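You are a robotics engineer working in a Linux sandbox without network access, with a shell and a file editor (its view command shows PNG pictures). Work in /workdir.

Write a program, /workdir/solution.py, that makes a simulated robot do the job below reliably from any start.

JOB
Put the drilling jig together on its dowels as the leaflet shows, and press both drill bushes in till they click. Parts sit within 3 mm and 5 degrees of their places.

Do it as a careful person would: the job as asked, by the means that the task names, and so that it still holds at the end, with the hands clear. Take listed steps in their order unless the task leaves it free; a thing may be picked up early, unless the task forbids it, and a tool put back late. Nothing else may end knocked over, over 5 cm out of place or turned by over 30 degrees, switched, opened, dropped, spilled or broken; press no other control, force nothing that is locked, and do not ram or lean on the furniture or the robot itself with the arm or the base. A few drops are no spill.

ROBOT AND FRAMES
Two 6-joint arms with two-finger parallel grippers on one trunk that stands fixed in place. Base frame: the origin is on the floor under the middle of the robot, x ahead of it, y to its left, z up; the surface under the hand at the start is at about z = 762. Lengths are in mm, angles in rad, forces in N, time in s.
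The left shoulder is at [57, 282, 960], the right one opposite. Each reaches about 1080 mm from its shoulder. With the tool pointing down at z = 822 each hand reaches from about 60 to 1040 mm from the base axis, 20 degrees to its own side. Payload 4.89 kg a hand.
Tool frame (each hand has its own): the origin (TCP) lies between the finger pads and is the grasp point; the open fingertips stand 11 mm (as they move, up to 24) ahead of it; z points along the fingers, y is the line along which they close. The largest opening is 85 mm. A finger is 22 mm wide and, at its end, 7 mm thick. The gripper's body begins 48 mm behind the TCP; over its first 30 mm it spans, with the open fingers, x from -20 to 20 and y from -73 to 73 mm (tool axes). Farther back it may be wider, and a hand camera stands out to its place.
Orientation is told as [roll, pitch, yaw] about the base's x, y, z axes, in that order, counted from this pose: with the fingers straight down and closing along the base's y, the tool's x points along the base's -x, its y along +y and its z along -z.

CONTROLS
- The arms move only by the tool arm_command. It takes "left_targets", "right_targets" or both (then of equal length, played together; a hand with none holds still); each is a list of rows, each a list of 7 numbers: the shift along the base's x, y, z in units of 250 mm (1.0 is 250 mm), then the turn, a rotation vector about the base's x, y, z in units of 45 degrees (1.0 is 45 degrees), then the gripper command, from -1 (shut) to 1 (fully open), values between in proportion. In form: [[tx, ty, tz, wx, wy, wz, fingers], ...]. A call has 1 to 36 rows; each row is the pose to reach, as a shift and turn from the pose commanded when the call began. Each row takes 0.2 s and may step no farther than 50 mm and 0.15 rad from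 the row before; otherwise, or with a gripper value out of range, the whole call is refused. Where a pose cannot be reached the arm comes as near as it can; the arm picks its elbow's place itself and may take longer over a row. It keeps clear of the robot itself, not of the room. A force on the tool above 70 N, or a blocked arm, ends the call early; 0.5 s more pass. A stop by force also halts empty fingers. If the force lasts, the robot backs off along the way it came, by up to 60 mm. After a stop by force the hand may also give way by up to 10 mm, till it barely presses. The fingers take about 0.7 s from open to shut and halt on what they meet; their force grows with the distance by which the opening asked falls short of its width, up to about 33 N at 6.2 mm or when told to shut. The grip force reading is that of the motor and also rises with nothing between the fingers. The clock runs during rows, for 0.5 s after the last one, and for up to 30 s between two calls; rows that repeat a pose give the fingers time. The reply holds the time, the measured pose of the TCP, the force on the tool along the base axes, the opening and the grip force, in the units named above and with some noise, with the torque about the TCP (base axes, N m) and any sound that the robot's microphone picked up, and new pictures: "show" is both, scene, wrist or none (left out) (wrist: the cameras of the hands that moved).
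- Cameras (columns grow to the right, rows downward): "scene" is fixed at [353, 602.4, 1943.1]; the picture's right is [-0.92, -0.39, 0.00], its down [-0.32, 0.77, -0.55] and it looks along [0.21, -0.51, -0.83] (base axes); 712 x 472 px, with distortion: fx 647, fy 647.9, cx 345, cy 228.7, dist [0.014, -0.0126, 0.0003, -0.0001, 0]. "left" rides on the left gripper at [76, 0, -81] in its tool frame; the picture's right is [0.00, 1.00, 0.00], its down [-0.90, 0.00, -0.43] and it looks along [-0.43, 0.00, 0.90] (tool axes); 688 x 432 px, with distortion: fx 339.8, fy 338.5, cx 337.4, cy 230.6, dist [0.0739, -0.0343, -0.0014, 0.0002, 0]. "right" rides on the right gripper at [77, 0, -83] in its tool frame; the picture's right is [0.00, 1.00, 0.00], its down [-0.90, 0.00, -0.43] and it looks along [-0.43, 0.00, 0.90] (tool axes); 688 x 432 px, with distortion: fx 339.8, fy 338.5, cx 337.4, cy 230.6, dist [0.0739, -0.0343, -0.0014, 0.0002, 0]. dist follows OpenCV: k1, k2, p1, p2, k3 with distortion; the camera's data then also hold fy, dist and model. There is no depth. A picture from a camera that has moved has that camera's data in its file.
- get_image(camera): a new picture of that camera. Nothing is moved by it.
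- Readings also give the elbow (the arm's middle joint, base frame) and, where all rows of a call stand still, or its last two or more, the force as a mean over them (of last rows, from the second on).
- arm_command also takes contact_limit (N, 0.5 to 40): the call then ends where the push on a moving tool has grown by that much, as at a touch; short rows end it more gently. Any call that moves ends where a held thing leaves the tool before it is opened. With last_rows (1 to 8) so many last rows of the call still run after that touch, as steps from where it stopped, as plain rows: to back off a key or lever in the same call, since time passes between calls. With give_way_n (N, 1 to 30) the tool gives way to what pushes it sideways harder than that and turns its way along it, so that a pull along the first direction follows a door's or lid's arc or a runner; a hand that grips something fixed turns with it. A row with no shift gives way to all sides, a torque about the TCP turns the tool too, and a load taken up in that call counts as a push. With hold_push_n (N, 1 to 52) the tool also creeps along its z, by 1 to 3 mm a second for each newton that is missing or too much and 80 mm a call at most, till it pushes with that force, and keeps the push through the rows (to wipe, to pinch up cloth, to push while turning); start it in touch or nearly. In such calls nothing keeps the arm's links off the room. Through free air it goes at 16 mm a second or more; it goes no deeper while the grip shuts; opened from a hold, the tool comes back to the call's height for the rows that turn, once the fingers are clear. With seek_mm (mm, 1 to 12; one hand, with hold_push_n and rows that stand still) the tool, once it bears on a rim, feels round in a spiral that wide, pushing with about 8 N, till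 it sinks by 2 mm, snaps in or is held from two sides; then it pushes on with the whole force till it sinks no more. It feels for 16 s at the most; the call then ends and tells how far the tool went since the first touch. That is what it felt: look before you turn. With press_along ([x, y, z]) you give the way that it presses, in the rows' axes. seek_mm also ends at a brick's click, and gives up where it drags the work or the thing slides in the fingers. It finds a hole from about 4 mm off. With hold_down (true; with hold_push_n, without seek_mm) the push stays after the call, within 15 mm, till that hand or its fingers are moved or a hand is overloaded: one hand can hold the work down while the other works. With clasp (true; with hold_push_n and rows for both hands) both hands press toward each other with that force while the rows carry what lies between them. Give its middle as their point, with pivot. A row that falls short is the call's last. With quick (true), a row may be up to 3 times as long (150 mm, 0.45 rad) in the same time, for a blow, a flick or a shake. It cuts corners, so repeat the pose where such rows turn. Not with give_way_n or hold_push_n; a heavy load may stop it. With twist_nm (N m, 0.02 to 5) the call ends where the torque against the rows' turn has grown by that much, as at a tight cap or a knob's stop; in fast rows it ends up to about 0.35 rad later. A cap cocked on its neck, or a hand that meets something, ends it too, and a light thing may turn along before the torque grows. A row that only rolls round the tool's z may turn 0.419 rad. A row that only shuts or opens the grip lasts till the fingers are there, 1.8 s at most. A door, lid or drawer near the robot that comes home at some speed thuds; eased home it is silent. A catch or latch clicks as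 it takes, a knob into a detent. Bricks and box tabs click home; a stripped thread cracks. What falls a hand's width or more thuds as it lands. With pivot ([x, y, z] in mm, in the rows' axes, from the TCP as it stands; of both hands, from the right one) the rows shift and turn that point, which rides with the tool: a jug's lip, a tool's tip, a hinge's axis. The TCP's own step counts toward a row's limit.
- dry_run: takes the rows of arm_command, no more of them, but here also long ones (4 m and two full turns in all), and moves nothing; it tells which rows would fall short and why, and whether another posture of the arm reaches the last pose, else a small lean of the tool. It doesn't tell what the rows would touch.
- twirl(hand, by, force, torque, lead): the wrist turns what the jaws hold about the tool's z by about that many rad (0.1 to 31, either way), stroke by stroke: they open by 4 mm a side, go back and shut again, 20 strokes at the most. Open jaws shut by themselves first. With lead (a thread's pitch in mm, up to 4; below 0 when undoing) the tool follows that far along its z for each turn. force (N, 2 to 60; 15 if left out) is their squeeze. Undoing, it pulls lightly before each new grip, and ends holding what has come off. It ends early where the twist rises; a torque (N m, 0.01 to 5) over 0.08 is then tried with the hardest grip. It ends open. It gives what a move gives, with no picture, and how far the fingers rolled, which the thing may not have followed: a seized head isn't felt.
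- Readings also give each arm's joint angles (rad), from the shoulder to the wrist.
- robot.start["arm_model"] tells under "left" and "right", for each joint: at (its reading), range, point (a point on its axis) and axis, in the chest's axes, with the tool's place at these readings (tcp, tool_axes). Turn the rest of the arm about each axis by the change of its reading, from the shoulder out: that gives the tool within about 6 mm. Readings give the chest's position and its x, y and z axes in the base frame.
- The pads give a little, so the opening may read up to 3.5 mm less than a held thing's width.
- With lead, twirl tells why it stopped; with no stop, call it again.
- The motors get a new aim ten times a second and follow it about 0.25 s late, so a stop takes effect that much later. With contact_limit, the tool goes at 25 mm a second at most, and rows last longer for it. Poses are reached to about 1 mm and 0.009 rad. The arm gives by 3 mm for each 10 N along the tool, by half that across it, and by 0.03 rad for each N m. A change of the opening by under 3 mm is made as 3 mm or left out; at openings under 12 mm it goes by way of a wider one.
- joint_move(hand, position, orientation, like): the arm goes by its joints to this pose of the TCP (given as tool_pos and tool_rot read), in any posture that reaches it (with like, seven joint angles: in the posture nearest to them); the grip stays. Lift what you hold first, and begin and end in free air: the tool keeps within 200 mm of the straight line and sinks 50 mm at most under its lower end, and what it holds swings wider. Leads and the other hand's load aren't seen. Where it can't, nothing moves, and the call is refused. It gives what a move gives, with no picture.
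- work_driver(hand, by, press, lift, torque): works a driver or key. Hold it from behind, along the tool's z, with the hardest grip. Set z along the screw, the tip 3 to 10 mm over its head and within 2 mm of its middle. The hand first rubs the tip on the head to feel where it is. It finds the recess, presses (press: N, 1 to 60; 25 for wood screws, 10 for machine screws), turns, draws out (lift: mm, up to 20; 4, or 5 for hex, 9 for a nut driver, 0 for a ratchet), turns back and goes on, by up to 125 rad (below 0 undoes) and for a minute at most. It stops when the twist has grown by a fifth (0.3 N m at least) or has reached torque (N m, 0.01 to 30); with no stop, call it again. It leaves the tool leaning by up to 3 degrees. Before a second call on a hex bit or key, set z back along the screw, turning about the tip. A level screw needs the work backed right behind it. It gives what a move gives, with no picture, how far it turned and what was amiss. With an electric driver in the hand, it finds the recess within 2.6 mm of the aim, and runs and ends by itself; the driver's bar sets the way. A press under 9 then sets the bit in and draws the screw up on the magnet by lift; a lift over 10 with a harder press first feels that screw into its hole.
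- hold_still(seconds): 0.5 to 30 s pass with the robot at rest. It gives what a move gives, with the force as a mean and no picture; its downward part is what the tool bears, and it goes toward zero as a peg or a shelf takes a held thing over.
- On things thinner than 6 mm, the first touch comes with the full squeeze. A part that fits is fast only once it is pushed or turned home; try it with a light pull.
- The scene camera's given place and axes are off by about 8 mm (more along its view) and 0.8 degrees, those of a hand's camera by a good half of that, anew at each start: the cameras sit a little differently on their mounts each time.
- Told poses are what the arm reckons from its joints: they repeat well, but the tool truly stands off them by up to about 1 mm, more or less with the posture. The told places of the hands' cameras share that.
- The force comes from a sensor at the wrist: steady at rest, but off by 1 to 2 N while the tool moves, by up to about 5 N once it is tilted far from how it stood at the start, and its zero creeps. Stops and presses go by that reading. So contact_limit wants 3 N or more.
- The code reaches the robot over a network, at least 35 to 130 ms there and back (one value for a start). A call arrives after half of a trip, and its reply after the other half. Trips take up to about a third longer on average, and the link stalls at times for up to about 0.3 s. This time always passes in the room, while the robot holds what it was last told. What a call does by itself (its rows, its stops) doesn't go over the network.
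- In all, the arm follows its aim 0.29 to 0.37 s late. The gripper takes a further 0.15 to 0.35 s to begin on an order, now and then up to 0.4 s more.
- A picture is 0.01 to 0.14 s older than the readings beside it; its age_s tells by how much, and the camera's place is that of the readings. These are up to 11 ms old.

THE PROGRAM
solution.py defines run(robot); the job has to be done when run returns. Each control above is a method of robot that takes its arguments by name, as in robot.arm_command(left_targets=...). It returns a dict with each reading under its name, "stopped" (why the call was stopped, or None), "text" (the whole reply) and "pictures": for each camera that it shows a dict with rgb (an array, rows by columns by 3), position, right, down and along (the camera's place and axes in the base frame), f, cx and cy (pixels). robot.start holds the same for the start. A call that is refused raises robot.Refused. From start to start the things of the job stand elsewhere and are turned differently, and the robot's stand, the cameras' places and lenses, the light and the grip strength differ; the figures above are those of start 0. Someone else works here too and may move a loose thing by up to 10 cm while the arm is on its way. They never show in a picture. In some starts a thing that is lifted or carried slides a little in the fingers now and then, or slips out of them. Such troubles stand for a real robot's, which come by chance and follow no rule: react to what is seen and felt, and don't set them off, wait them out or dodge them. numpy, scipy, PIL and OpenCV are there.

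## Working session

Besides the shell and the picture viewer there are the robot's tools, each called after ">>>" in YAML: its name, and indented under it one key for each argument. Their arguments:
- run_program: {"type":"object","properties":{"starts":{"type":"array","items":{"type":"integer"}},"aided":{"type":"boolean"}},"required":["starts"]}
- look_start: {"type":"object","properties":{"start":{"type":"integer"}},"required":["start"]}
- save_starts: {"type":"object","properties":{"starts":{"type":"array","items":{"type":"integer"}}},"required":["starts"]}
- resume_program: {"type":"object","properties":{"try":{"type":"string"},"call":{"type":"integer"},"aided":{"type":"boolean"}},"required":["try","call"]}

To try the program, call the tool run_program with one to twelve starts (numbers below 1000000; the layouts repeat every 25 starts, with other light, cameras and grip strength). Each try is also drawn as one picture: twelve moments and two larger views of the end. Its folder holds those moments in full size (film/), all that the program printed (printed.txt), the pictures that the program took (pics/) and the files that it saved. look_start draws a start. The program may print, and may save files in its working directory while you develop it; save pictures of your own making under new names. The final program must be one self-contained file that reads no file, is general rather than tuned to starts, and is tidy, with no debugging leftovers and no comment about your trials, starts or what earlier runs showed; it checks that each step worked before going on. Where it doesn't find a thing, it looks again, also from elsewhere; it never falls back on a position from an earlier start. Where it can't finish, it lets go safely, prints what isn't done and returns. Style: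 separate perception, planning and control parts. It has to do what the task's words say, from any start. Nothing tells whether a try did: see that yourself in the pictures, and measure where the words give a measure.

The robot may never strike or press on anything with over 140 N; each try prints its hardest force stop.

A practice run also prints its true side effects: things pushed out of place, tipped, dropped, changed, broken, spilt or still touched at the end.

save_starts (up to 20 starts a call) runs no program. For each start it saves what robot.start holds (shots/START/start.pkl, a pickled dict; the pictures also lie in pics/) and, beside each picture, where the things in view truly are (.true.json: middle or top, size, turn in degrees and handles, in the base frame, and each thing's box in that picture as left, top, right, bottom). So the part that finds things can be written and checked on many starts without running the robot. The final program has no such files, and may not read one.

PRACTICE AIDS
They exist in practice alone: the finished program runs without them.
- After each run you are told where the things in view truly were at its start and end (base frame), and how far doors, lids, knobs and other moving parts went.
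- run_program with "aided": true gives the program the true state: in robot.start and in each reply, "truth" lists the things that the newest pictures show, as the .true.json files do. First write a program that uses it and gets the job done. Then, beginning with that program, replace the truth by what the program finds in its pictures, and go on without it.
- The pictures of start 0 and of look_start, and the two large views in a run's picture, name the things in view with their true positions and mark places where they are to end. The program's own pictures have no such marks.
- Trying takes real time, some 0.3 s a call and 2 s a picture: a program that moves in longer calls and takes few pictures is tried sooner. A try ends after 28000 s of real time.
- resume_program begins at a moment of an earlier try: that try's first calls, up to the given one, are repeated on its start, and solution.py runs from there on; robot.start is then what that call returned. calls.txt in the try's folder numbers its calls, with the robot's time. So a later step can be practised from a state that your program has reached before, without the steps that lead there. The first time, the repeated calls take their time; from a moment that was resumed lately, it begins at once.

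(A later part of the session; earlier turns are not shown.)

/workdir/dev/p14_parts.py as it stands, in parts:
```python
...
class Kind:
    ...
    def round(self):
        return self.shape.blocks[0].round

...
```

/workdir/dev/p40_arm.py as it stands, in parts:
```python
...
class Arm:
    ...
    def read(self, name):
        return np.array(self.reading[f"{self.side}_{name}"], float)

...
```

```bash
cd /workdir; python - <<'E'
import glob,re,collections
rows=[]
for f in sorted(glob.glob('runs/0[123][0-9]_*/log.txt')):
    T=open(f).read()
    for m in re.finditer(r'STEP (1[23]) try \d+(.*?)(?=STEP|END)',T,re.S):
        b=m.group(2)
        if 'down h' not in b: continue
        ev=re.findall(r'(down|SEEK|more|press 8|press 55) h (\S+)',b)
        rows.append((f[5:-8],ev))
import numpy as np
d=np.array([float(e[0][1]) for _,e in rows]); print(len(d),np.sort(d).round(1).tolist())
for f,e in rows:
    if float(e[0][1])>2.4: print(f,' '.join(a+':'+b for a,b in e))
p=np.array([float(b) for _,e in rows for a,b in e if a=='press 8']); print(np.sort(p)[[0,1,2,-5,-4,-3,-2,-1]])
E
sed -n 80,262p dev/p34_hold.py | grep -n "def plan_press" -A22
```

```text
119 [0.3, 0.5, 0.5, 0.5, 0.5, 0.6, 0.6, 0.7, 0.7, 0.7, 0.7, 0.7, 0.8, 0.8, 0.8, 0.8, 0.8, 0.8, 0.8, 0.8, 0.9, 0.9, 0.9, 0.9, 0.9, 0.9, 0.9, 0.9, 1.0, 1.0, 1.0, 1.0, 1.0, 1.0, 1.0, 1.0, 1.0, 1.0, 1.0, 1.0, 1.0, 1.0, 1.1, 1.1, 1.1, 1.1, 1.1, 1.1, 1.1, 1.1, 1.1, 1.1, 1.1, 1.1, 1.2, 1.2, 1.2, 1.2, 1.2, 1.2, 1.2, 1.2, 1.2, 1.2, 1.2, 1.2, 1.2, 1.2, 1.2, 1.2, 1.2, 1.3, 1.3, 1.3, 1.3, 1.3, 1.3, 1.3, 1.3, 1.4, 1.4, 1.4, 1.4, 1.4, 1.4, 1.4, 1.5, 1.5, 1.5, 1.5, 1.5, 1.5, 1.5, 1.5, 1.5, 1.6, 1.6, 1.6, 1.7, 1.7, 1.7, 1.8, 1.8, 1.8, 1.8, 1.9, 1.9, 2.0, 2.0, 2.1, 2.3, 2.4, 2.7, 9.4, 9.7, 9.8, 10.0, 10.6, 10.7]
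011_start13 down:10.6 SEEK:0.2 press 8:1.6
015_start30 down:9.8 SEEK:0.8 press 8:1.1 press 55:0.1
015_start33 down:9.4 SEEK:-1.1 press 8:1.5 press 55:0.4
015_start41 down:9.7 SEEK:1.0 press 8:1.5 press 55:0.5
016_start48 down:10.7 SEEK:0.9 press 8:1.5 press 55:0.4
016_start75 down:2.7 more:2.4 press 8:1.2 press 55:-0.2
026_start104 down:10.0 SEEK:1.4 more:0.4 press 8:0.0
[-0.2 -0.2 -0.1  2.   2.   2.   2.   2.1]
143:def plan_press(terrain, kinematics, point, near, way=np.zeros(3)):
144-    """A tool pose, as upright as can be and near to the given one, in which the shut fingertips touch a point.
145-
146-    The hand has room to go the given way from there. None if there's no such pose.
147-    """
148-    tips = hand_points(0)[0]
149-    outward = unit((point - kinematics.shoulder) * (1, 1, 0))
150-    tools = []
151-    for tilt, yaw in itertools.product((0, 6, 12, 18, 25, 32), range(0, 360, 15)):
152-        axes = turn(np.cross(outward, Z) * rad(tilt)) @ tool_axes(rad(yaw))
153-        heights = tips @ axes[2]
154-        tools.append(pose(point - axes @ tips[heights < heights.min() + 0.6].mean(0), axes))
155-    tools = np.array(tools)
156-    turns = np.linalg.norm(turn_of(tools[:, :3, :3] @ near[:3, :3].T), axis=1)
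157-    costs = (np.arccos(np.clip(-tools[:, 2, 2], -1, 1)) / 0.3) ** 2 + 0.3 * turns
158-    for there in (tools, shifted(tools, way)):
159-        fits = hand_fits(terrain, shifted(there, 3 * Z), SHUT)
160-        costs += np.where(fits, reach_costs(terrain, kinematics, there, 30) / 2, np.inf)
161-    return tools[costs.argmin()] if costs.min() < np.inf else None
162-
163-
164-def plan_drag(bench, reaches, part):
165-    """The hand, its pose on a part's top and the shift that draw the part into the open; None if there are none."""
```

```bash
cd /workdir && md5sum solution.py tmp/final_v3.py && wc -l dev/*.py && cat dev/p50_skills.py
```

```text
a82388226fe2a3e0293a8189b340f546  solution.py
a82388226fe2a3e0293a8189b340f546  tmp/final_v3.py
    21 dev/base.py
    18 dev/e1.py
    21 dev/e2.py
    56 dev/e3.py
    69 dev/e4.py
    23 dev/e5.py
    16 dev/e6.py
    17 dev/e7.py
     2 dev/e8.py
   102 dev/p00_head.py
   156 dev/p10_shapes.py
    79 dev/p12_kit.py
    99 dev/p14_parts.py
   115 dev/p16_bench.py
   215 dev/p20_view.py
    83 dev/p22_calib.py
    20 dev/p24_board.py
   273 dev/p26_find.py
    82 dev/p30_kin.py
   139 dev/p32_room.py
   262 dev/p34_hold.py
   163 dev/p40_arm.py
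   318 dev/p50_skills.py
   276 dev/p60_job.py
    72 dev/xlib.py
  2697 total


# ======================================================================================
# Control: looking, taking, inserting and pressing
# ======================================================================================

GRIP_PUSH, TIP_PUSH = 20.0, 55.0  # the hardest push on a part that is held, and with the shut fingertips
# Where a part is tried on its dowels, one after the other: off the aim along it, across it, and by a twist.
PECKS = sorted(itertools.product((0, 1.4, -1.4, 2.8, -2.8), (0, 1.4, -1.4, 2.8, -2.8), (0, 0.016, -0.016)),
               key=lambda peck: np.linalg.norm(np.multiply(peck, (0.77, 1, 120))))[:35]
PECK_RISES = (4.5, 4.5, 2, -0.5, -2.5, -4.5, -4.5, -4.5)  # its heights over their tips, row by row


@dataclass
class Load:
    """The part in a hand."""

    arm: Arm
    route: Route
    held: np.ndarray     # its pose in the tool's frame
    width: float
    sinking: np.ndarray  # the way down in the tool's frame, as it was taken up
    support: float = 0   # how well the last pictures bear out its pose

    @property
    def part(self):
        return self.route.part

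    @property
    def place(self):
        return self.arm.pose @ self.held


class Hands:
    """Works with one arm at a time, while the other waits out of the way."""

    def __init__(self, robot):
        self.arms = [Arm(robot, side) for side in ("left", "right")]
        self.reaches = [arm.kinematics for arm in self.arms]
        self.bench = Bench()
        self.unseen = [box_between((-250, -420, BENCH_LEVEL), (200, 400, 40))]  # where anything may lie
        self.busy = []  # the arms that aren't parked
        self.load = None
        self.focus = np.zeros(3)  # where the work is going on

    @property
    def clicks(self):
        return sum(arm.clicks for arm in self.arms)

    def terrain(self):
        return Terrain(self.bench.blocks() + self.unseen)

    # ---- moving about

    def park(self, arm):
        if arm in self.busy:
            self.swing(arm, arm.kinematics.parked())
            self.busy.remove(arm)

    def travel(self, arm, target):
        for other in self.arms:
            if other is not arm:
                self.park(other)
        self.busy = [arm]
        self.swing(arm, target)

    def way_to(self, arm, target):
        load = self.load and carry(self.load.held, self.load.part.kind.skin)
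        gap = self.load.width if self.load else arm.opening
        return plan_way(self.terrain(), arm.kinematics, arm.aim, target, gap, load)

    def swing(self, arm, target):
        """Moves through free air. A hand that is hemmed in feels its way up first."""
        for _ in range(3):
            if legs := self.way_to(arm, target):
                return self.check(arm.play(legs))
            log('   HEMMED',arm.aim[:3,3],target[:3,3])  #D
            if self.way_to(arm, arm.kinematics.parked()):
                break
            arm.shift(unit(Z - arm.aim[:3, 2]) * 30, contact_limit=8)
        raise Trouble(f"there is no free way for the {arm.side} hand")

    def check(self, stopped=None):
        """Raises Trouble if the part has left the fingers, or a move through free air was stopped."""
        if self.load and self.load.arm.gap < self.load.width - 5:
            load, self.load = self.load, None
            self.focus = load.place[:3, 3]
            raise Trouble(f"the {load.part.kind.name} slipped out of the fingers")
        if stopped:
            raise Trouble(f"a move was stopped ({stopped})")

    def picture_of(self, arm, target, distance, yaw=0.0, lean=0.0):
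        """Takes a picture of a point with a hand's camera; None if the hand can't get there."""
        tool = plan_view(self.terrain(), arm.kinematics, arm.mount, np.float64(target), distance, rad(yaw), rad(lean))
        if tool is None:
            return None
        self.travel(arm, tool)
        return arm.picture()

    def find_jig(self, views):
        """Corrects the jig's pose; tells how far it has moved."""
        others = [block for part in self.bench.known() for block in part.kind.shape.at(part.place)]
        others += self.load.part.kind.shape.at(self.load.place) if self.load else []
        fit, before = fit_jig(views, self.bench, others), self.bench.base
        log(f'   jig sup {fit.support:.2f} n {fit.count}',offset(self.bench.base,fit.place)*DEG); keep('jig',views[-1],items=[(self.bench.jig(),fit.place)])  #D
        if fit.support > 0.4:
            self.bench.move_base(pose(fit.place[:3, 3], turn(Z * turn_of(fit.place[:3, :3])[2])))
        return np.abs(carry(self.bench.base, HOLES) - carry(before, HOLES)).max()

    def fit_in_jig(self, views, part, near):
        """The fit of a part that is thought to sit at a pose in the jig."""
        sway = 1.0 / part.kind.radius
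        belief = Belief(near, (0.8, 0.8, 0.3, sway, sway, sway))
        return fit_shape(views, part.kind.shape, belief, (5, 3, 2), self.bench.blocks(part))

    # ---- taking a part

    def take(self, route, move, least_support):
        """Takes a last look at a part, grasps it and lifts it."""
        arm, part, kind = self.arms[move.hand], route.part, route.part.kind
        self.focus = part.place[:3, 3]
        arm.opening = opening_for(move.width, move.skew)
        if not self.way_to(arm, backed(move.tool, STAND_OFF)):
            self.bench.failed.append((self.focus, move.tool, False))
        self.travel(arm, backed(move.tool, STAND_OFF))
        view = arm.look()
        seen = sighting([view], kind, move.place, self.bench.blocks(part), 1.5)
        log(f'  take {kind.name} {arm.side} lean {np.degrees(np.arccos(min(1,-move.tool[2,2]))):.0f} skew {move.skew} w {move.width:.0f} cost {move.cost:.1f} sup {seen.support:.2f} merit {seen.merit:.2f}',offset(move.place,seen.place)*DEG,'at',move.place[:3,3].round(),truth_error(arm,kind,seen.place)); keep('take',view,items=[(kind.name,seen.place)])  #D
        if seen.support < least_support or np.linalg.norm((seen.place - move.place)[:3, 3]) > 6:
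            part.place = None
            raise Trouble(f"the {kind.name} isn't where it was")
        part.place, tool = seen.place, seen.place @ inverse(move.place) @ move.tool
        self.check(arm.follow(backed(tool, 36)))
        if arm.follow(tool, contact_limit=8) and np.linalg.norm(offset(arm.pose, tool)[:3]) > 2.5:
            log('   met',offset(tool,arm.pose)*DEG,arm.force)  #D
            self.bench.failed.append((self.focus, tool, False))
            arm.follow(backed(tool, STAND_OFF))
            raise Trouble(f"the fingers met something on their way to the {kind.name}")
        arm.set_opening(SHUT)
        log('   gap',arm.gap,'F',arm.force,'off',offset(tool,arm.pose)*DEG)  #D
        if not -4 < arm.gap - move.width < 2.5 + 20 * abs(move.skew):
            self.bench.failed.append((self.focus, tool, arm.gap < 3))
            part.place = part.place if arm.gap > 3 else None
            self.let_go(arm, max(arm.gap, move.width))
            raise Trouble(f"the fingers didn't close on the {kind.name} as they should")
        closing = np.eye(3)[np.abs((inverse(move.place) @ move.tool)[:3, 1]).argmax()]
        held = squared_in_fingers(kind, inverse(arm.pose) @ part.place, closing)
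        self.load, part.place = Load(arm, route, held, move.width, -arm.pose[2, :3]), None
        self.check(arm.shift(Z * 36, pace=8))

    def let_go(self, arm, width):
        if self.load:
            self.load.part.place, self.load = self.load.place, None
        arm.set_opening(opening_for(width))
        arm.follow(backed(arm.aim, STAND_OFF))

    def drag(self, part):
        """Draws a part that can't be grasped into the open, with the shut fingertips on its top."""
        self.focus = part.place[:3, 3]
        plan = plan_drag(self.bench, self.reaches, part)
        if plan is None:
            raise Trouble(f"the {part.kind.name} can't be grasped where it lies")
        hand, tool, way = plan
        arm = self.arms[hand]
        arm.opening = SHUT
        self.travel(arm, shifted(tool, Z * 24))
        log('  drag',part.kind.name,arm.side,way,truth_error(arm,part.kind,part.place))  #D
        if arm.shift(-Z * 30, pace=2, contact_limit=4):
            arm.shift(way, pace=3, hold_push_n=6, press_along=[0, 0, -1])
        log('   dragged',arm.force,said(arm),truth_error(arm,part.kind,part.place))  #D
        part.place = None
        arm.shift(Z * 40)

    # ---- putting it down

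    def hover(self, bias):
        """Carries the part to just above where it is best put down; returns that move and views from there."""
        load, arm, kind = self.load, self.load.arm, self.load.part.kind
        for _ in range(4):
            for move in itertools.islice(load.route.putting(self.arms.index(arm), load.held, load.width, bias), 6):
                above = shifted(move.tool, Z * (kind.depth * move.home + 7))
                if self.way_to(arm, shifted(above, Z * 20)):
                    break
            else:
                raise Trouble(f"the {kind.name} can't be put anywhere as it is held")
            self.travel(arm, shifted(above, Z * 20))
            self.focus, views = move.place[:3, 3], [arm.look()]
            touched = arm.follow(above, contact_limit=6)
            self.check()
            views.append(arm.look())
            fit = fit_held(views, kind, load.held, load.sinking)
            log(f'   held sup {fit.support:.2f} n {fit.count}',np.r_[fit.place[:3,3]-load.held[:3,3],turn_of(fit.place[:3,:3]@load.held[:3,:3].T)[1]*57.3],truth_error(arm,kind,views[-1].tool@fit.place),'TOUCHED' if touched else '',f'home {move.home} lean {np.degrees(np.arccos(min(1,-move.tool[2,2]))):.0f}'); [keep('held',v,items=[(kind.name,v.tool@fit.place)],before=load.held,sinking=load.sinking) for v in views]  #D
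            slid = np.abs(carry(fit.place, kind.core) - carry(load.held, kind.core)).max()
            load.held, load.support = fit.place, fit.support
            if slid < 2.5 and not (touched and move.home):
                return move, views
            self.check(arm.shift(Z * 20))
        raise Trouble(f"the {kind.name} can't be brought to its place")

    def set_down(self):
        """Lowers the part till it stands on something, and lets go."""
        load, arm = self.load, self.load.arm
        arm.zero = arm.force
        for _ in range(6):
            if arm.shift(-Z * 50, pace=2, contact_limit=4):
                break
        arm.ease()
        log('   set at',load.place[:3,3],load.place[:3,2],arm.force,truth_error(arm,load.part.kind,load.place))  #D
        self.focus = load.place[:3, 3]
        self.let_go(arm, load.width)
        place = load.part.place
        sunk = -self.bench.terrain(load.part).room(place[None], load.part.kind.skin, 0)[0]
        load.part.place = shifted(place, Z * sunk) if abs(sunk) < 3 else None

    def peck(self, goal):
        """Tries a drilled part on the tips of its dowels, afresh at spot after spot; False if it doesn't go over them.

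        Dowels sway along with a part that is rubbed on them, and a pushed long bar tips in the fingers and wedges.
        """
        load, arm = self.load, self.load.arm
        for along, across, twist in PECKS:
            spot = nudged(goal, np.r_[along, across, 0, 0, 0, twist])
            tool = shifted(spot, Z * load.part.kind.depth) @ inverse(load.held)
            arm.command([shifted(tool, Z * rise) for rise in PECK_RISES], touching=True)
            log(f'   peck {along} {across} {twist}',(load.place-goal)[:3,3],arm.force-arm.zero)  #D
            self.check()
            if (arm.force - arm.zero)[2] < 2.2:
                return True
            arm.command([shifted(tool, Z * PECK_RISES[0])] * 2, touching=True)
        return False

    def sink(self, goal, search_width):
        """Lowers the part into its seat, feeling round for it if it stands on the rim; False if it doesn't enter."""
        load, arm, kind = self.load, self.load.arm, self.load.part.kind

        def height():
            return (load.place - goal)[2, 3]

        def entered():
            return height() < kind.depth - (2 if kind.round else 2.5)

        for force in (12, 18):
            for rise in (7, 4.5):
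                arm.follow(shifted(goal @ inverse(load.held), Z * (kind.depth + rise)))
            arm.zero = arm.force
            log('   aligned',np.r_[load.place[:3,3]-goal[:3,3],turn_of(load.place[:3,:3]@goal[:3,:3].T)]*DEG)  #D
            if kind in DRILLED and force == 12 and not self.peck(goal):
                if kind is FENCE:
                    return False
                continue
            arm.shift(-Z * (height() + 3), pace=2, contact_limit=force - 3)
            log(f'   down h {height():.1f}',load.place[:2,3]-goal[:2,3],'F',arm.force,said(arm),truth_error(arm,kind,goal))  #D
            if kind is STOP and entered() and height() > 20:  # it has caught on the end of the fence or of the guide
                arm.shift(3 * Z + 1.8 * self.bench.base[:3, 1])
                arm.shift(-Z * (height() + 3), pace=2, contact_limit=force - 3)
                log(f'   again h {height():.1f}',load.place[:2,3]-goal[:2,3],'F',arm.force,said(arm),truth_error(arm,kind,goal))  #D
            if not entered():
                arm.seek(force, search_width)
                log(f'   SEEK h {height():.1f}',load.place[:2,3]-goal[:2,3],'F',arm.force,said(arm),truth_error(arm,kind,goal))  #D
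            self.check()
            if entered():
                return True
            arm.shift(Z * 7)
        return False

    def insert(self, step, move, views, search_width):
        """Brings the part into its seat, as far as it goes while the fingers hold it; False if it doesn't enter."""
        load, arm, kind = self.load, self.load.arm, self.load.part.kind
        if self.find_jig(views) > 5:
            return False
        if kind is BUSH:
            bridge = next(part for part in self.bench.parts if part.kind is BRIDGE)
            bridge.place = self.fit_in_jig(views, bridge, bridge.place).place
        goal = nearest_equal(kind, self.bench.entry(step), move.place)
        if not self.sink(goal, search_width):
            return False
        if (left := (load.place - goal)[2, 3]) > 1.2:
            arm.push(goal @ inverse(load.held) if kind is DOWEL else shifted(arm.pose, -Z * left), GRIP_PUSH)
            log(f'   more h {(load.place-goal)[2,3]:.1f}',load.place[:2,3]-goal[:2,3],'F',arm.force,said(arm),truth_error(arm,kind,goal))  #D
        arm.ease()
        place = shifted(self.bench.goal(step), Z * max((load.place - goal)[2, 3], 0))
        self.let_go(arm, load.width)
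        load.part.place = place
        return True

    def press(self, arm, part, step, clicked):
        """Feels with the shut fingertips how high a seated part stands, and presses it home; False if it stays up."""
        kind, goal = part.kind, self.bench.goal(step)
        self.focus = goal[:3, 3]
        top = Z * kind.skin[:, 2].max()
        home = plan_press(self.bench.terrain(part), arm.kinematics, carry(goal, top), arm.pose)
        if home is None:
            raise Trouble(f"the {kind.name} can't be reached to press it")
        touch = shifted(home, carry(nearest_equal(kind, part.place, goal), top) - carry(goal, top))
        arm.opening = SHUT
        clicks = arm.clicks  #D
        self.travel(arm, shifted(touch, Z * 24))
        arm.zero = arm.force

        def height():
            return (arm.pose - home)[2, 3]

        if not arm.follow(shifted(touch, Z * 3), contact_limit=6):
            arm.shift(-Z * (height() + 6), pace=2, contact_limit=6)
        log(f'   press 8 h {height():.1f}',(arm.pose-home)[:2,3],'F',arm.force,said(arm),truth_error(arm,kind,goal))  #D
        if kind is BUSH and not clicked and height() > -3:
            if not arm.push_till_click(shifted(home, -Z * 3), TIP_PUSH):
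                print(f"Step {step + 1}: no click was heard as the {kind.name} was pressed.")
            log(f'   press 55 h {height():.1f}',(arm.pose-home)[:2,3],'clicks',arm.clicks-clicks,truth_error(arm,kind,goal))  #D
        elif height() > 1.2:
            arm.push(shifted(home, Z * 0.3), TIP_PUSH)
            log(f'   press 55 h {height():.1f}',(arm.pose-home)[:2,3],truth_error(arm,kind,goal))  #D
        left = height()
        part.place = shifted(goal, Z * max(left, 0))
        arm.shift(Z * 14, pace=10)
        arm.opening = 50
        arm.shift(Z * 35)
        return abs(left) < 1.5
```

```bash
cd /workdir && cat dev/p60_job.py && cat build.sh && cat tmp/resume.py && cat tmp/x1.py
```

```text
# ======================================================================================
# The job
# ======================================================================================

SURE, LIKELY = 0.56, 0.34  # the merits from which on a sighting is believed: at once, and when nothing better shows
STILL_THERE = 0.33  # the support from which on a known part is believed to lie where it was
TRIES_PER_STEP = 14
# How the left hand's camera looks; the right one mirrors it. At the base: y, distance, yaw, lean and opening.
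CALIBRATION_LOOKS = [(20, 215, 0, 0, OPEN), (50, 185, 0, 0, 42), (40, 220, 80, 0, OPEN), (30, 210, -60, -20, 60)]
# Over its half of the bench: x, y and yaw.
NEAR_TARGETS = [(100, 60, 0), (95, 260, -15), (-90, 260, 15), (-110, 60, 0)]
FAR_TARGETS = [(-260, 100, 0), (-250, 360, 15), (-40, 430, 0), (190, 370, -30)]


class Job(Hands):
    """Finds the things, and works through the leaflet's steps."""

    def __init__(self, robot):
        super().__init__(robot)
        self.robot = robot
        self.first_views, self.first_bench = [], Bench()  # the bench as it was before the work began
        self.troubled = False

    # ---- getting ready

    def begin(self):
        """Finds the jig, how the cameras sit on the hands, and the parts."""
        self.find_workplace()
        views = []
        for arm in self.arms:
            self.calibrate(arm)
            views += self.survey(arm, NEAR_TARGETS)
        self.take_stock(views, SURE)
        self.search_widely(views, [FAR_TARGETS])
        self.first_views, self.unseen = views, []
        self.first_bench.parts = [copy.copy(part) for part in self.bench.parts]

    def find_workplace(self):
        """Lays the work frame roughly onto the jig. While the board doesn't show, the hands' cameras look about."""
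        pictures = list(self.robot.start["pictures"].values())
        looks = itertools.product((-35, 35), self.arms)
        while (rough := find_board([View(picture, told_place(picture)) for picture in pictures])) is None:
            yaw, arm = next(looks, (None, None))
            if arm is None:
                raise Trouble("the board isn't to be seen")
            self.check(arm.follow(pose(arm.aim[:3, 3], tool_axes(rad(yaw * arm.sign), rad(15)))))
            pictures.append(arm.picture()[0])
        for arm in self.arms:
            arm.kinematics.origin = rough
        self.busy = list(self.arms)

    def calibrate(self, arm):
        """Looks at the base from several sides; if it shows in too few pictures, also from farther back and ahead."""
        pictures, found = [], []
        for x in (0, -60, 60):
            for y, distance, yaw, lean, opening in CALIBRATION_LOOKS:
                arm.opening = opening
                if picture := self.picture_of(arm, (x, y, 0), distance, arm.sign * yaw, lean):
                    pictures.append(picture)
                    view = arm.view_of(*picture)
                    if (base := find_base(view, 0)) is not None:
                        found.append((view, base))
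            log('  calibration views',len(found))  #D
            if len(found) >= 3:
                arm.set_calibration(*calibrate(*zip(*found), arm.mount))
                arm.cast = colour_cast([arm.view_of(*picture) for picture in pictures])
                return
        raise Trouble("the jig's base isn't to be seen")

    # ---- finding the parts

    def views_of(self, arm, targets, distance):
        """Views of the targets (x, y, yaw) that the hand can get to."""
        arm.opening = OPEN
        pictures = [self.picture_of(arm, (x, y, -20), distance, yaw) for x, y, yaw in targets]
        views = [arm.view_of(*picture) for picture in pictures if picture]
        [keep('survey',v,items=[]) for v in views]  #D
        return views

    def survey(self, arm, targets, turned=0):
        return self.views_of(arm, [(x, arm.sign * y, arm.sign * (yaw + turned)) for x, y, yaw in targets], 300)

    def nearest_arm(self, point):
        """The hand that is out, unless the point is well on the other's side."""
        def effort(arm):
            return np.linalg.norm((arm.kinematics.shoulder - point)[:2]) - 120 * (arm in self.busy)

        return min(self.arms, key=effort)

    def look_round(self, point, turned=0):
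        """Views of a point from three sides; from farther off if something tall stands there."""
        arm, targets = self.nearest_arm(point), [(*point[:2], yaw + turned) for yaw in (-60, 0, 60)]
        return self.views_of(arm, targets, 230) or self.views_of(arm, targets, 420)

    def check_stock(self, views):
        """Corrects the places of the loose parts, and forgets those that the views show empty."""
        for part in self.bench.known():
            others, inside = self.bench.blocks(part), carry(part.place, part.kind.core)
            if sum(view.shows(inside, others).mean() > 0.7 for view in views) > 1:
                seen = sighting(views, part.kind, part.place, others, 1.5, level=True)
                part.place = seen.place if seen.merit > LIKELY and seen.support > 0.45 else None
                log('  stock',part.kind.name,round(seen.support,2),round(seen.merit,2),seen.place[:3,3].round())  #D

    def is_clutter(self, kind, seen):
        """Whether the first views show the same as a sighting, though no such part lay there."""
        bench = self.first_bench
        return (all(np.linalg.norm((part.place - seen.place)[:3, 3]) > kind.radius for part in bench.known(kind))
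                and sighting(self.first_views, kind, seen.place, bench.blocks(), 1.5).merit > 0.75 * seen.merit)

    def loose_sightings(self, views, part, middle, reach):
        """Sightings of a part outside the racks. One that has fallen may lie in any corner, a bush at any slant."""
        if not self.first_views:
            return find_resting(views, self.bench, part, middle, reach, margin=13)
        found = [seen for seen in find_resting(views, self.bench, part, middle, reach, margin=3)
                 if seen.merit > 0.2 and not self.is_clutter(part.kind, seen)]
        best = max(found, key=lambda seen: seen.merit, default=None)
        if part.kind is BUSH and best and best.merit < 0.62:
            wedged = find_wedged(views, self.bench, part, best.place[:3, 3])
            log('  wedged',round(best.merit,2),best.place[:3,3].round(),round(wedged.merit,2),wedged.place[:3,3].round(),wedged.place[:3,2].round(2))  #D
            if wedged.merit > max(best.merit + 0.06, 0.48) and not self.is_clutter(BUSH, wedged):
                found.append(wedged)
        return found

    def take_stock(self, views, least, middle=np.zeros(3), reach=1000.0):
        """Looks in the views for the parts that aren't known, and believes sightings from a least merit on."""
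        for kind, group in itertools.groupby(self.bench.missing(), lambda part: part.kind):
            parts = list(group)
            found = [(seen.merit + 0.15, seen) for seen in find_seated(views, self.bench, parts[0])
                     if seen.merit > LIKELY + 0.04]
            found += [(seen.merit, seen) for seen in self.loose_sightings(views, parts[0], middle, reach)
                      if seen.merit > least]
            for _, seen in sorted(found, key=lambda ranked: -ranked[0]):
                if parts and self.bench.has_room(kind, seen.place) and not self.bench.proved_empty(seen.place):
                    parts.pop(0).place = seen.place
                    log('  spot',kind.name,round(seen.merit,2),seen.place[:3,3].round(),seen.place[:3,2].round(1))  #D

    def search_widely(self, views, areas, turned=0):
        """Adds views of more and more of the bench till all parts are known."""
        for targets in areas:
            if self.bench.missing():
                for arm in sorted(self.arms, key=lambda arm: arm not in self.busy):
                    views += self.survey(arm, targets, turned)
                self.take_stock(views, SURE)
        self.take_stock(views, LIKELY)

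    def search(self, tries):
        """Finds out how things stand: round where the work went on, and then farther off if a part is missing."""
        turned = 25 * (tries % 3 - 1)
        views = self.look_round(self.focus, turned)
        self.find_jig(views)
        self.check_stock(views)
        self.take_stock(views, SURE, self.focus, 190)
        self.search_widely(views, [NEAR_TARGETS, FAR_TARGETS], turned)

    # ---- the steps

    def choose(self, step):
        """The best route and first move for a step. A part that has fallen onto the jig is taken first."""
        kind, base = STEPS[step][0], BASE.at(self.bench.base)[0]
        parts = self.bench.known(kind)
        if not parts:
            raise Trouble(f"no {kind.name} is to be seen")
        fallen = [part for part in parts if base.distance(part.place[:3, 3] * (1, 1, 0)) < 5]
        if fallen and (plan := plan_step(self.bench, self.reaches, fallen, step))[1].cost < np.inf:
            return plan
        return plan_step(self.bench, self.reaches, parts, step)

    def bring(self, step, tries):
        """Brings a part into the step's seat, or at least a stage nearer to it."""
        route, move = self.choose(step)
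        level = np.abs(route.part.place[2, :3]).max() > 0.99
        awkward = level and move.skew and move.width > 40 and tries < 4  # tipped fingers don't square up so wide a part
        if move.cost == np.inf or awkward or self.bench.failures_at(route.part.place) > 2:
            self.check_stock(self.look_round(route.part.place[:3, 3]))
            if route.part.place is not None:
                self.drag(route.part)
            self.troubled = True
            return
        self.take(route, move, STILL_THERE - tries / 60)
        for search_width in (2, 4):
            move, views = self.hover(-tries / 2)
            if not move.home:
                self.set_down()
                return
            if self.load.support < 0.45 - tries / 20:
                raise Trouble(f"the {route.part.kind.name} doesn't sit in the fingers as it should")
            if self.insert(step, move, views, search_width):
                return
        raise Trouble(f"the {route.part.kind.name} doesn't go in")

    def finish(self, part, step, clicked):
        """Presses a seated part home and checks by a picture that it is in its place."""
        arm = self.nearest_arm(part.place[:3, 3])
        if self.press(arm, part, step, clicked):
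            views = [arm.look()]
            self.find_jig(views)
            goal = self.bench.goal(step)
            fit = self.fit_in_jig(views, part, goal)
            log(f'   check {fit.support:.2f} n {fit.count}',offset(goal,fit.place)*DEG,truth_error(arm,part.kind,goal)); keep('check',views[0],items=[(part.kind.name,fit.place)])  #D
            if fit.support > 0.55 and np.linalg.norm(offset(goal, fit.place)[:3]) < 2.8:
                part.place, part.step = fit.place, step
                return
        part.place = None
        raise Trouble(f"the {part.kind.name} isn't home")

    def put_away(self):
        """Sets down what the hand holds, on a free spot if it can get to one, and else where it is."""
        try:
            if self.load:
                self.hover(np.inf)
        except Trouble as trouble:
            print(f"While a part was put away, {trouble}.")
        if self.load:
            self.set_down()

    def do_step(self, step):
        """Works at a step till it is done."""
        for tries in range(TRIES_PER_STEP):
            log(f'STEP {step} try {tries} t {self.robot.now:.0f} call {self.robot.calls}'); snapshot(self,step,tries)  #D
            try:
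                if self.troubled or not self.bench.known(STEPS[step][0]):
                    self.put_away()
                    self.search(tries)
                self.troubled, clicks = False, self.clicks
                if self.bench.seated(step) is None:
                    self.bring(step, tries)
                if part := self.bench.seated(step):
                    self.finish(part, step, self.clicks > clicks)
                    return
            except Trouble as trouble:
                print(f"Step {step + 1}: {trouble}.")
                log('TROUBLE',trouble)  #D
                self.troubled = True
        raise Trouble(f"step {step + 1} can't be done")

    def inspect(self):
        """Looks over the finished jig, and opens anew the step of any part that should show and doesn't."""
        views = self.look_round(carry(self.bench.base, POCKETS[1] / 2))
        self.find_jig(views)
        for part in self.bench.placed():
            fit = self.fit_in_jig(views, part, part.place)
            log(f'   final {part.step} {fit.support:.2f} n {fit.count}',offset(self.bench.goal(part.step),fit.place)[:3])  #D
            if fit.count > 40 and fit.support < 0.3:
                part.place = part.step = None

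    def work(self):
        """Does the steps in their order, and once more those that the look at the end opens anew."""
        for _ in range(2):
            if self.bench.open_steps():
                for step in self.bench.open_steps():
                    self.do_step(step)
                self.inspect()

    def leave(self):
        """Lets go of what is held, and takes the hands away."""
        for action in (self.put_away, *(functools.partial(self.park, arm) for arm in self.arms)):
            try:
                action()
            except Trouble as trouble:
                print(f"While the hands were taken away, {trouble}.")


def run(robot):
    """Does the job, takes the hands away, and prints how the job stands."""
    job = Job(robot)
    try:
        job.begin()
        job.work()
    except Exception as error:  # whatever the cause, the hands still have to let go and get clear
        print(f"Giving up: {error}.")
        log('GAVE UP',traceback.format_exc())  #D
    job.leave()
    undone = [f"step {step + 1} ({STEPS[step][0].name})" for step in job.bench.open_steps()]
    print("Not done: " + ", ".join(undone) + "." if undone else "The jig is put together.")
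#!/bin/bash
# build.sh dev | final
cd /workdir
if [ "$1" = final ]; then cat dev/p[0-8]*.py | grep -v '#D$' > solution.py; else cat dev/p[0-8]*.py dev/xlib.py $2 > solution.py; fi
python -c "import ast;ast.parse(open('solution.py').read())"; python -m pyflakes solution.py 2>/dev/null | head; wc -l solution.py
# resume.py RUN STEP TRY [more] : builds solution.py that goes on from that snapshot
import sys,pickle,base64,os,cv2
run,step,tries=sys.argv[1],int(sys.argv[2]),int(sys.argv[3])
S=pickle.loads(pickle.load(open(f'/workdir/runs/{run}/snaps.pkl','rb'))[step,tries]); S['more']=len(sys.argv)>4
f=open(f'/workdir/runs/{run}/views.pkl','rb'); V=pickle.load(f); V=V[:8] if isinstance(V,list) else [V]+[pickle.load(f) for _ in range(7)]
S['views']=[dict({k:x for k,x in v.items() if k!='rgb'},raw=cv2.imencode('.jpg',v.get('raw',v.get('rgb')),[1,90])[1].ravel()) for v in V] if all(v['tag']=='survey' for v in V) else []
open('/workdir/tmp/res.py','w').write(f"RESUME='{base64.b64encode(pickle.dumps(S)).decode()}'\n")
open('/workdir/tmp/res.py','a').write(open(os.environ['X']).read() if 'X' in os.environ else ''); os.system('/workdir/build.sh dev /workdir/tmp/res.py'); print('call',S['call'])
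_restore=restore
def restore(robot,S):
    job=_restore(robot,S)
    for p in job.bench.parts:
        if p.step is None: p.place=None
    job.troubled=True; job.focus=np.array([175.,-148,20]); job.busy=[job.arms[1]]
    for a in job.arms: a.told_aim=a.told_pose
    job.arms[1].opening=SHUT
    return job
```

```bash
cd /workdir && cat dev/p40_arm.py && cat dev/xlib.py && cat dev/p12_kit.py
```

```text
# ======================================================================================
# Control: one arm
# ======================================================================================

ROWS_PER_CALL, ROW_SHIFT, ROW_TURN = 36, 44.0, 0.135


class Trouble(Exception):
    """Something didn't go as planned; the text tells what."""


def rows_along(leg):
    """Poses along a leg, evenly spaced and each within one row's step of the one before."""
    shifts = np.linalg.norm(np.diff(leg[:, :3, 3], axis=0), axis=1)
    turns = np.linalg.norm(turn_of(leg[1:, :3, :3] @ leg[:-1, :3, :3].transpose(0, 2, 1)), axis=1)
    along = np.r_[0, np.cumsum(np.maximum(shifts / ROW_SHIFT, turns / ROW_TURN) + 1e-9)]
    marks = np.interp(np.linspace(0, along[-1], int(along[-1]) + 2)[1:-1], along, np.arange(len(leg)))
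    return [blend(leg[int(mark)], leg[int(mark) + 1], mark % 1) for mark in marks] + [leg[-1]]


class Arm:
    """Moves one hand. Its poses are those of the true gripper, in the work frame."""

    def __init__(self, robot, side):
        self.robot, self.side = robot, side
        self.sign = 1 if side == "left" else -1
        self.kinematics = Kinematics(robot.start, side)
        self.reading = robot.start
        self.opening = OPEN
        self.gripper = np.eye(4)
        self.mount = inverse(self.told_pose) @ told_place(robot.start["pictures"][side])
        self.cast = (0.0, 0.0)
        self.told_aim, self.averaged = self.told_pose, 1
        self.clicks = 0
        self.zero = np.zeros(3)  # what the force reads with nothing touched

    def read(self, name):
        return np.array(self.reading[f"{self.side}_{name}"], float)

    def from_told(self, tool):
        return inverse(self.kinematics.origin) @ tool @ self.gripper

    @property
    def told_pose(self):
        return pose(self.read("tool_pos"), Rotation.from_euler("xyz", self.read("tool_rot")).as_matrix() @ DOWN)

    @property
    def pose(self):
        return self.from_told(self.told_pose)

    @property
    def aim(self):
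        """The commanded pose. The tool scatters round it, so moves are reckoned from it and not from a reading."""
        return self.from_told(self.told_aim)

    @property
    def gap(self):
        return float(self.read("finger_gap"))

    @property
    def force(self):
        return self.read("contact_force") @ self.kinematics.origin[:3, :3]

    def set_calibration(self, mount, gripper, base):
        """Takes the true places of camera and gripper, and moves the work frame onto the base."""
        self.gripper, self.mount = gripper, inverse(gripper) @ mount
        self.kinematics.origin = self.kinematics.origin @ pose(base[:3, 3], turn(Z * turn_of(base[:3, :3])[2]))

    def command(self, targets, touching=False, **options):
        """Plays one row for each pose; returns why it stopped, or None."""
        begin, targets = self.told_aim, self.kinematics.origin @ np.array(targets) @ inverse(self.gripper)
        fingers = np.clip(2 * self.opening / OPEN - 1, -1, 1)
        rows = [np.r_[(row - begin)[:3, 3] / 250, turn_of(row[:3, :3] @ begin[:3, :3].T) / rad(45), fingers].tolist()
                for row in targets]
        try:
            self.reading = self.robot.arm_command(**{f"{self.side}_targets": rows}, **options)
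        except self.robot.Refused as refusal:
            raise Trouble(f"a move was refused ({refusal})") from refusal
        stopped, aim = self.reading["stopped"], targets[-1]
        self.clicks += any(line.startswith("heard") and ("snap" in line or "click" in line)
                           for line in self.reading["text"].splitlines())
        if stopped and "row's line" in stopped:
            way = unit((aim - begin)[:3, 3])
            aim = pose(aim[:3, 3] + way * ((self.told_pose - aim)[:3, 3] @ way), aim[:3, :3])
        elif stopped or "hold_push_n" in options:
            aim, self.averaged = self.told_pose, 0
        if not stopped and not touching and np.linalg.norm(self.force) < 4:
            self.averaged = min(self.averaged + 1, 5)
            near = np.linalg.norm(offset(aim, self.told_pose) / (2, 2, 2, 0.02, 0.02, 0.02)) < 1
            aim = blend(aim, self.told_pose, 1 / self.averaged if near else 1)
        self.told_aim = aim
        return stopped

    def play(self, legs, **options):
        """Moves along legs of poses that begin at the aim; returns why it stopped, or None."""
        rows = [row for leg in legs for row in rows_along(leg) + [leg[-1]]]
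        for some in batches(rows, ROWS_PER_CALL):
            if stopped := self.command(some, **options):
                return stopped
        return None

    def follow(self, target, **options):
        """Moves to a pose on the straight way; returns why it stopped, or None."""
        return self.play([straight_leg(self.aim, target)], **options)

    def shift(self, way, pace=ROW_SHIFT, **options):
        """Moves the aim along a straight way, pace mm a row; returns why it stopped, or None."""
        count = min(int(np.linalg.norm(way) / pace) + 1, ROWS_PER_CALL)
        return self.command([shifted(self.aim, way * (k + 1) / count) for k in range(count)], **options)

    def stand(self, rows, **options):
        return self.command([self.aim] * rows, **options)

    def seek(self, force, width):
        """Feels round for the hole that a part stands on the rim of, and pushes it in."""
        self.stand(5, hold_push_n=force, press_along=[0, 0, -1], seek_mm=width)

    def push(self, target, force):
        """Pushes down toward a pose till the tool is there, bears that force or a click is heard; then eases off.

        Under load the arm yields sideways too, which would cock the part; each step makes up for that.
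        """
        clicks = self.clicks
        for _ in range(30):
            apart, felt = (target - self.pose)[:3, 3], self.force - self.zero
            log('      push',apart,felt)  #D
            if apart[2] > 0 or felt[2] > force or self.clicks > clicks:
                break
            aside = (np.clip(0.9 * apart, -0.8, 0.8) + felt / 7) * (1, 1, 0)
            if self.command([shifted(self.aim, aside - Z * np.clip((force + 2 - felt[2]) / 1.8, 1, 3))] * 2):
                break
        self.ease()

    def push_till_click(self, target, force):
        """Pushes till a click is heard, three times at most; tells whether one was."""
        clicks = self.clicks
        for _ in range(3):
            self.push(target, force)
            if self.clicks > clicks:
                return True
        return False

    def ease(self):
        """Takes the load off the tool without moving it."""
        if np.linalg.norm(self.force - self.zero) > 3:
            self.command([blend(self.aim, pose(self.pose[:3, 3], self.aim[:3, :3]), share) for share in (0.4, 0.7, 1)])

    def set_opening(self, opening):
        self.opening = opening
        self.stand(2)

    def picture(self):
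        """A picture of the hand's camera, with the opening and the told pose that go with it."""
        self.stand(1, show="wrist")
        return self.reading["pictures"][self.side], self.gap, self.told_pose

    def view_of(self, picture, gap, told_pose):
        return View(picture, self.mount, self.from_told(told_pose), gap, self.cast)

    def look(self):
        return self.view_of(*self.picture())


import pickle,time,traceback
np.set_printoptions(precision=1,suppress=True,linewidth=200,floatmode='fixed')
LOG=open('log.txt','w'); DEG=np.array([1,1,1,57.3,57.3,57.3])
def log(*a): print(*a,file=LOG); LOG.flush()
SAVED=open('views.pkl','wb'); import resource
def keep(tag,view,**kw):
    kw['items']=[((a.blocks and [(b.place,b.half,b.round) for b in a.blocks],a.edges) if isinstance(a,Shape) else a,p) for a,p in kw.get('items',[])]
    pickle.dump(dict(tag=tag,raw=view.raw,focal=view.focal,centre=view.centre,lens=view.lens,tool=view.tool,place=view.place,gap=view.gap,cast=view.cast,**kw),SAVED); SAVED.flush()
def said(arm):
    L=[l for l in arm.reading['text'].splitlines() if not l.startswith(('left_','right_','chest','time_s','left joints','right joints','hardest'))]
    return ' '.join('LIM' if 'as much as was asked' in l else 'went'+l.split('touch:')[1] if 'first touch:' in l else l.split('): ')[-1].split(';')[0][:90] for l in L)
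def truth_error(arm,kind,place):
    """true place less the given one, both relative to the base as this arm has it"""
    T=arm.robot.truth
    if not T: return ''
    o=arm.robot.base
    c=[t for t in T if t['name'].endswith(kind.name)]
    if not c or o is None: return ''
    p=carry(inverse(JOB[0].bench.base),place[:3,3]); R=turn(-Z*rad(o[1]+90))
    t=min(c,key=lambda t:np.linalg.norm(R@(t['centre']-o[0])-p))
    return f"TRUE{R@(t['centre']-o[0])-p} T{t['tilt']}"
JOB=[]; SNAPS={}; RESUME=None
def snapshot(job,step,tries):
    troubled=job.troubled
    P=job.bench.parts; L=job.load
    SNAPS[step,tries]=pickle.dumps(dict(call=job.robot.calls,step=step,tries=tries,troubled=troubled,base=job.bench.base,focus=job.focus,busy=[job.arms.index(a) for a in job.busy],
        parts=[(p.place,p.step) for p in P],first=[p.place for p in job.first_bench.parts],tbase=job.robot.base,failed=job.bench.failed,
        load=L and (job.arms.index(L.arm),P.index(L.part),L.held,L.width,L.sinking),
        arms=[({k:v for k,v in a.__dict__.items() if k not in('robot','kinematics','reading')},a.kinematics.__dict__) for a in job.arms]))
    pickle.dump(SNAPS,open('snaps.pkl','wb'))
def thaw(d):
    v=View.__new__(View); v.__dict__.update(d); v.raw=cv2.imdecode(d['raw'],1); v.size=np.array(v.raw.shape[1::-1]); v.eye=v.place[:3,3]
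    v.fingers=[b.moved(v.tool) for b in finger_blocks(v.gap)]; return v
def restore(robot,S):
    job=Job.__new__(Job); JOB.append(job); job.robot=robot; job.arms=[]; robot.calls=S['call']; robot.base=robot.base or S['tbase']
    for a,k in S['arms']:
        arm=Arm.__new__(Arm); arm.__dict__.update(a); arm.robot=robot; arm.sign=1 if arm.side=='left' else -1; arm.reading=robot.start; arm.kinematics=Kinematics.__new__(Kinematics); arm.kinematics.__dict__.update(k); job.arms.append(arm)
    job.reaches=[a.kinematics for a in job.arms]; job.bench=Bench(); job.bench.base=S['base']; job.first_bench=Bench(); job.unseen=[]; job.troubled=S['troubled']; job.bench.failed=S.get('failed',[]); job.focus=S['focus']; job.busy=[job.arms[i] for i in S['busy']]
    for p,q,(pl,st),f in zip(job.bench.parts,job.first_bench.parts,S['parts'],S['first']): p.place,p.step,q.place=pl,st,f
    job.first_views=[thaw(d) for d in S.get('views',[])]; L=S['load']
    job.load=L and Load(job.arms[L[0]],Route(job.bench,job.reaches,job.bench.parts[L[1]],S['step']),*L[2:])
    return job
class Spy:
    def __init__(s,r): s.r=r; s.start=r.start; s.Refused=r.Refused; s.now=0; s.truth=None; s.base=None; s.calls=-1; s.note(r.start)
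    def note(s,x):
        s.now=x.get('time_s',s.now); s.calls+=1
        for l in x.get('text','').splitlines():
            if 'hardest press' in l and l!=s.__dict__.get('hard'): s.hard=l; log('ARMHIT call',s.calls,l)
            if l.startswith('heard') and 'thud' in l: log('   THUD',l)
        if x.get('truth'):
            s.truth=x['truth']
            for t in s.truth:
                if t['name']=='jig base': s.base=(np.array(t['centre'])+(0,0,12),t['yaw'])
        return x
    def __getattr__(s,k): return lambda **kw: s.note(getattr(s.r,k)(**kw))
_run,_init=run,Job.__init__
def _init2(self,robot): JOB.append(self); _init(self,robot)
Job.__init__=_init2
def run(robot):
    robot=Spy(robot)
    try:
        if RESUME:
            import base64
            S=pickle.loads(base64.b64decode(RESUME)); job=restore(robot,S)
            job.do_step(S['step'])
            if S['more']: job.work(); job.leave()
        else: _run(robot)
        log('END',robot.now)
    except Exception: log(traceback.format_exc())
    finally: log('MEM',resource.getrusage(0).ru_maxrss//1024)


# ======================================================================================
# The kit and the gripper
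# ======================================================================================
# The jig's frame lies in the middle of the base's top face, y along it toward the end stop.

BASE_SIZE = (110.0, 290.0, 24.0)
BOARD_LEVEL, BENCH_LEVEL = -24.0, -36.0
BENCH_HEIGHT = 762.0  # above the floor
HOLES = np.array([[32.5, -90, 0], [32.5, 70, 0], [32.5, 124, 0], [-32.5, 10, 0], [-32.5, 70, 0], [-32.5, 124, 0]])
POCKETS = np.array([[0, -85.0, 0], [0, 70.0, 0]])
BASE = Shape(
    [box((0, 0, -12), BASE_SIZE)],
    np.vstack([round_edge(hole, 10.1, 1, HOLLOW) for hole in HOLES]
              + [rectangle_edges(pocket, (34.8, 60.8), HOLLOW, 5) for pocket in POCKETS]
              + [rectangle_edges((0, 0, 0), BASE_SIZE[:2], OUTLINE, 8)]))

DOWEL_SLOTS = np.array([[x, y, 6.0] for y in (196, 238, 280) for x in (-55, 0)])  # the middles of parts in the racks
BUSH_SLOTS = np.array([[-70, y, -11.0] for y in (-215, -275)])

# What the board carries: itself, the base, the dowel rack, the bush rack and the corner brackets.
ON_BOARD = [box_between((-115, -310, BENCH_LEVEL), (185, 310, BOARD_LEVEL)), *BASE.blocks,
            box_between((-70, 181, BOARD_LEVEL), (15, 295, -4)),
            box_between((-88, -295, BOARD_LEVEL), (-52, -195, -10)),
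            *(box_between((x * inner, y * near, BOARD_LEVEL), (x * 69, y * 159, -14))
              for x in (1, -1) for y in (1, -1) for inner, near in ((55, 117), (27, 145)))]
# What stands round it: the leaflet, the switch box, the stand of drill bits and the wall.
ROUND_BOARD = [Block(pose((281, 0, 97), turn(Y * rad(15))), np.array([40, 212, 150])),
               box_between((238, 248, BENCH_LEVEL), (330, 535, 85)),
               box_between((105, 385, BENCH_LEVEL), (165, 535, 95)),
               box_between((375, -700, BENCH_LEVEL), (450, 700, 900))]
SEARCHED = np.array([[-380.0, -520.0], [300.0, 520.0]])  # the corners of the area in which parts are looked for

OPEN, SHUT = 85.0, 0.0
PAD_LENGTH, PAD_WIDTH, PAD_THICKNESS, TIP_RADIUS = 37.5, 22.0, 7.3, 5.0
# The palm, the gripper's body with the wrist, the box on its back and the camera, in the tool's frame.
HAND_BODY = [box_between((-20, -38, -90), (20, 38, -48)), cylinder((0, 0, -160), 80, 160),
             box_between((-58, -20, -132), (-38, 20, -84)),
             Block(pose((82, 0, -94), turn(-Y * rad(25.5))), np.full(3, 14.0))]


def tip_ahead(gap):
    """How far the fingertips stand ahead of the TCP; they swing forward as they close."""
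    return np.sqrt(57.5**2 - (gap / 2 - 5.7) ** 2) - 33.0


def finger_blocks(gap):
    """Both fingers in the tool's frame: the two pads, the two plates behind them, then the links."""
    tip, fingers = tip_ahead(gap), []
    for side in (1, -1):
        def across(y):
            return side * (gap / 2 + y)

        blocks = [box_between((-11, across(0), tip - PAD_LENGTH), (11, across(PAD_THICKNESS), tip)),
                  box_between((-8, across(7), tip - 36), (8, across(14), tip - 5)),
                  box_between((-14, across(2), tip - 52), (14, across(20), tip - 31))]
        for root, end, width in (((0, side * 13, -77), (0, across(7.5), tip - 44.5), 39),
                                 ((0, side * (56 + gap / 11), -66 - gap / 4), (0, across(25.5), tip - 51), 30)):
            way = np.subtract(end, root)
            place = pose(np.add(end, root) / 2, frame(way, X))
            blocks.append(Block(place, np.array([width / 2, 6.5, np.linalg.norm(way) / 2 + 6])))
        fingers.append(blocks)
    return [block for pair in zip(*fingers) for block in pair]


def finger_edges(gap):
    """The edges of the finger pads that the hand's own camera sees sharply."""
    tip, half, rows = tip_ahead(gap), PAD_WIDTH / 2, []
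    corner = TIP_RADIUS * (1 - np.sqrt(0.5))
    for side in (1, -1):
        inner, outer = side * gap / 2, side * (gap / 2 + PAD_THICKNESS)
        ends = [((half - corner, inner, tip - corner), (half - corner, outer, tip - corner)),
                ((half, inner + side, tip - PAD_LENGTH), (half, outer, tip - PAD_LENGTH))]
        if gap > 30:
            ends += [((-half, inner, tip - PAD_LENGTH), (-half, inner, tip - TIP_RADIUS)),
                     ((-half + TIP_RADIUS, inner, tip), (half - TIP_RADIUS, inner, tip))]
        rows += [straight_edge(np.array(a), np.array(b), (X, X), OUTLINE, 1.5) for a, b in ends]
    return np.vstack(rows)
```

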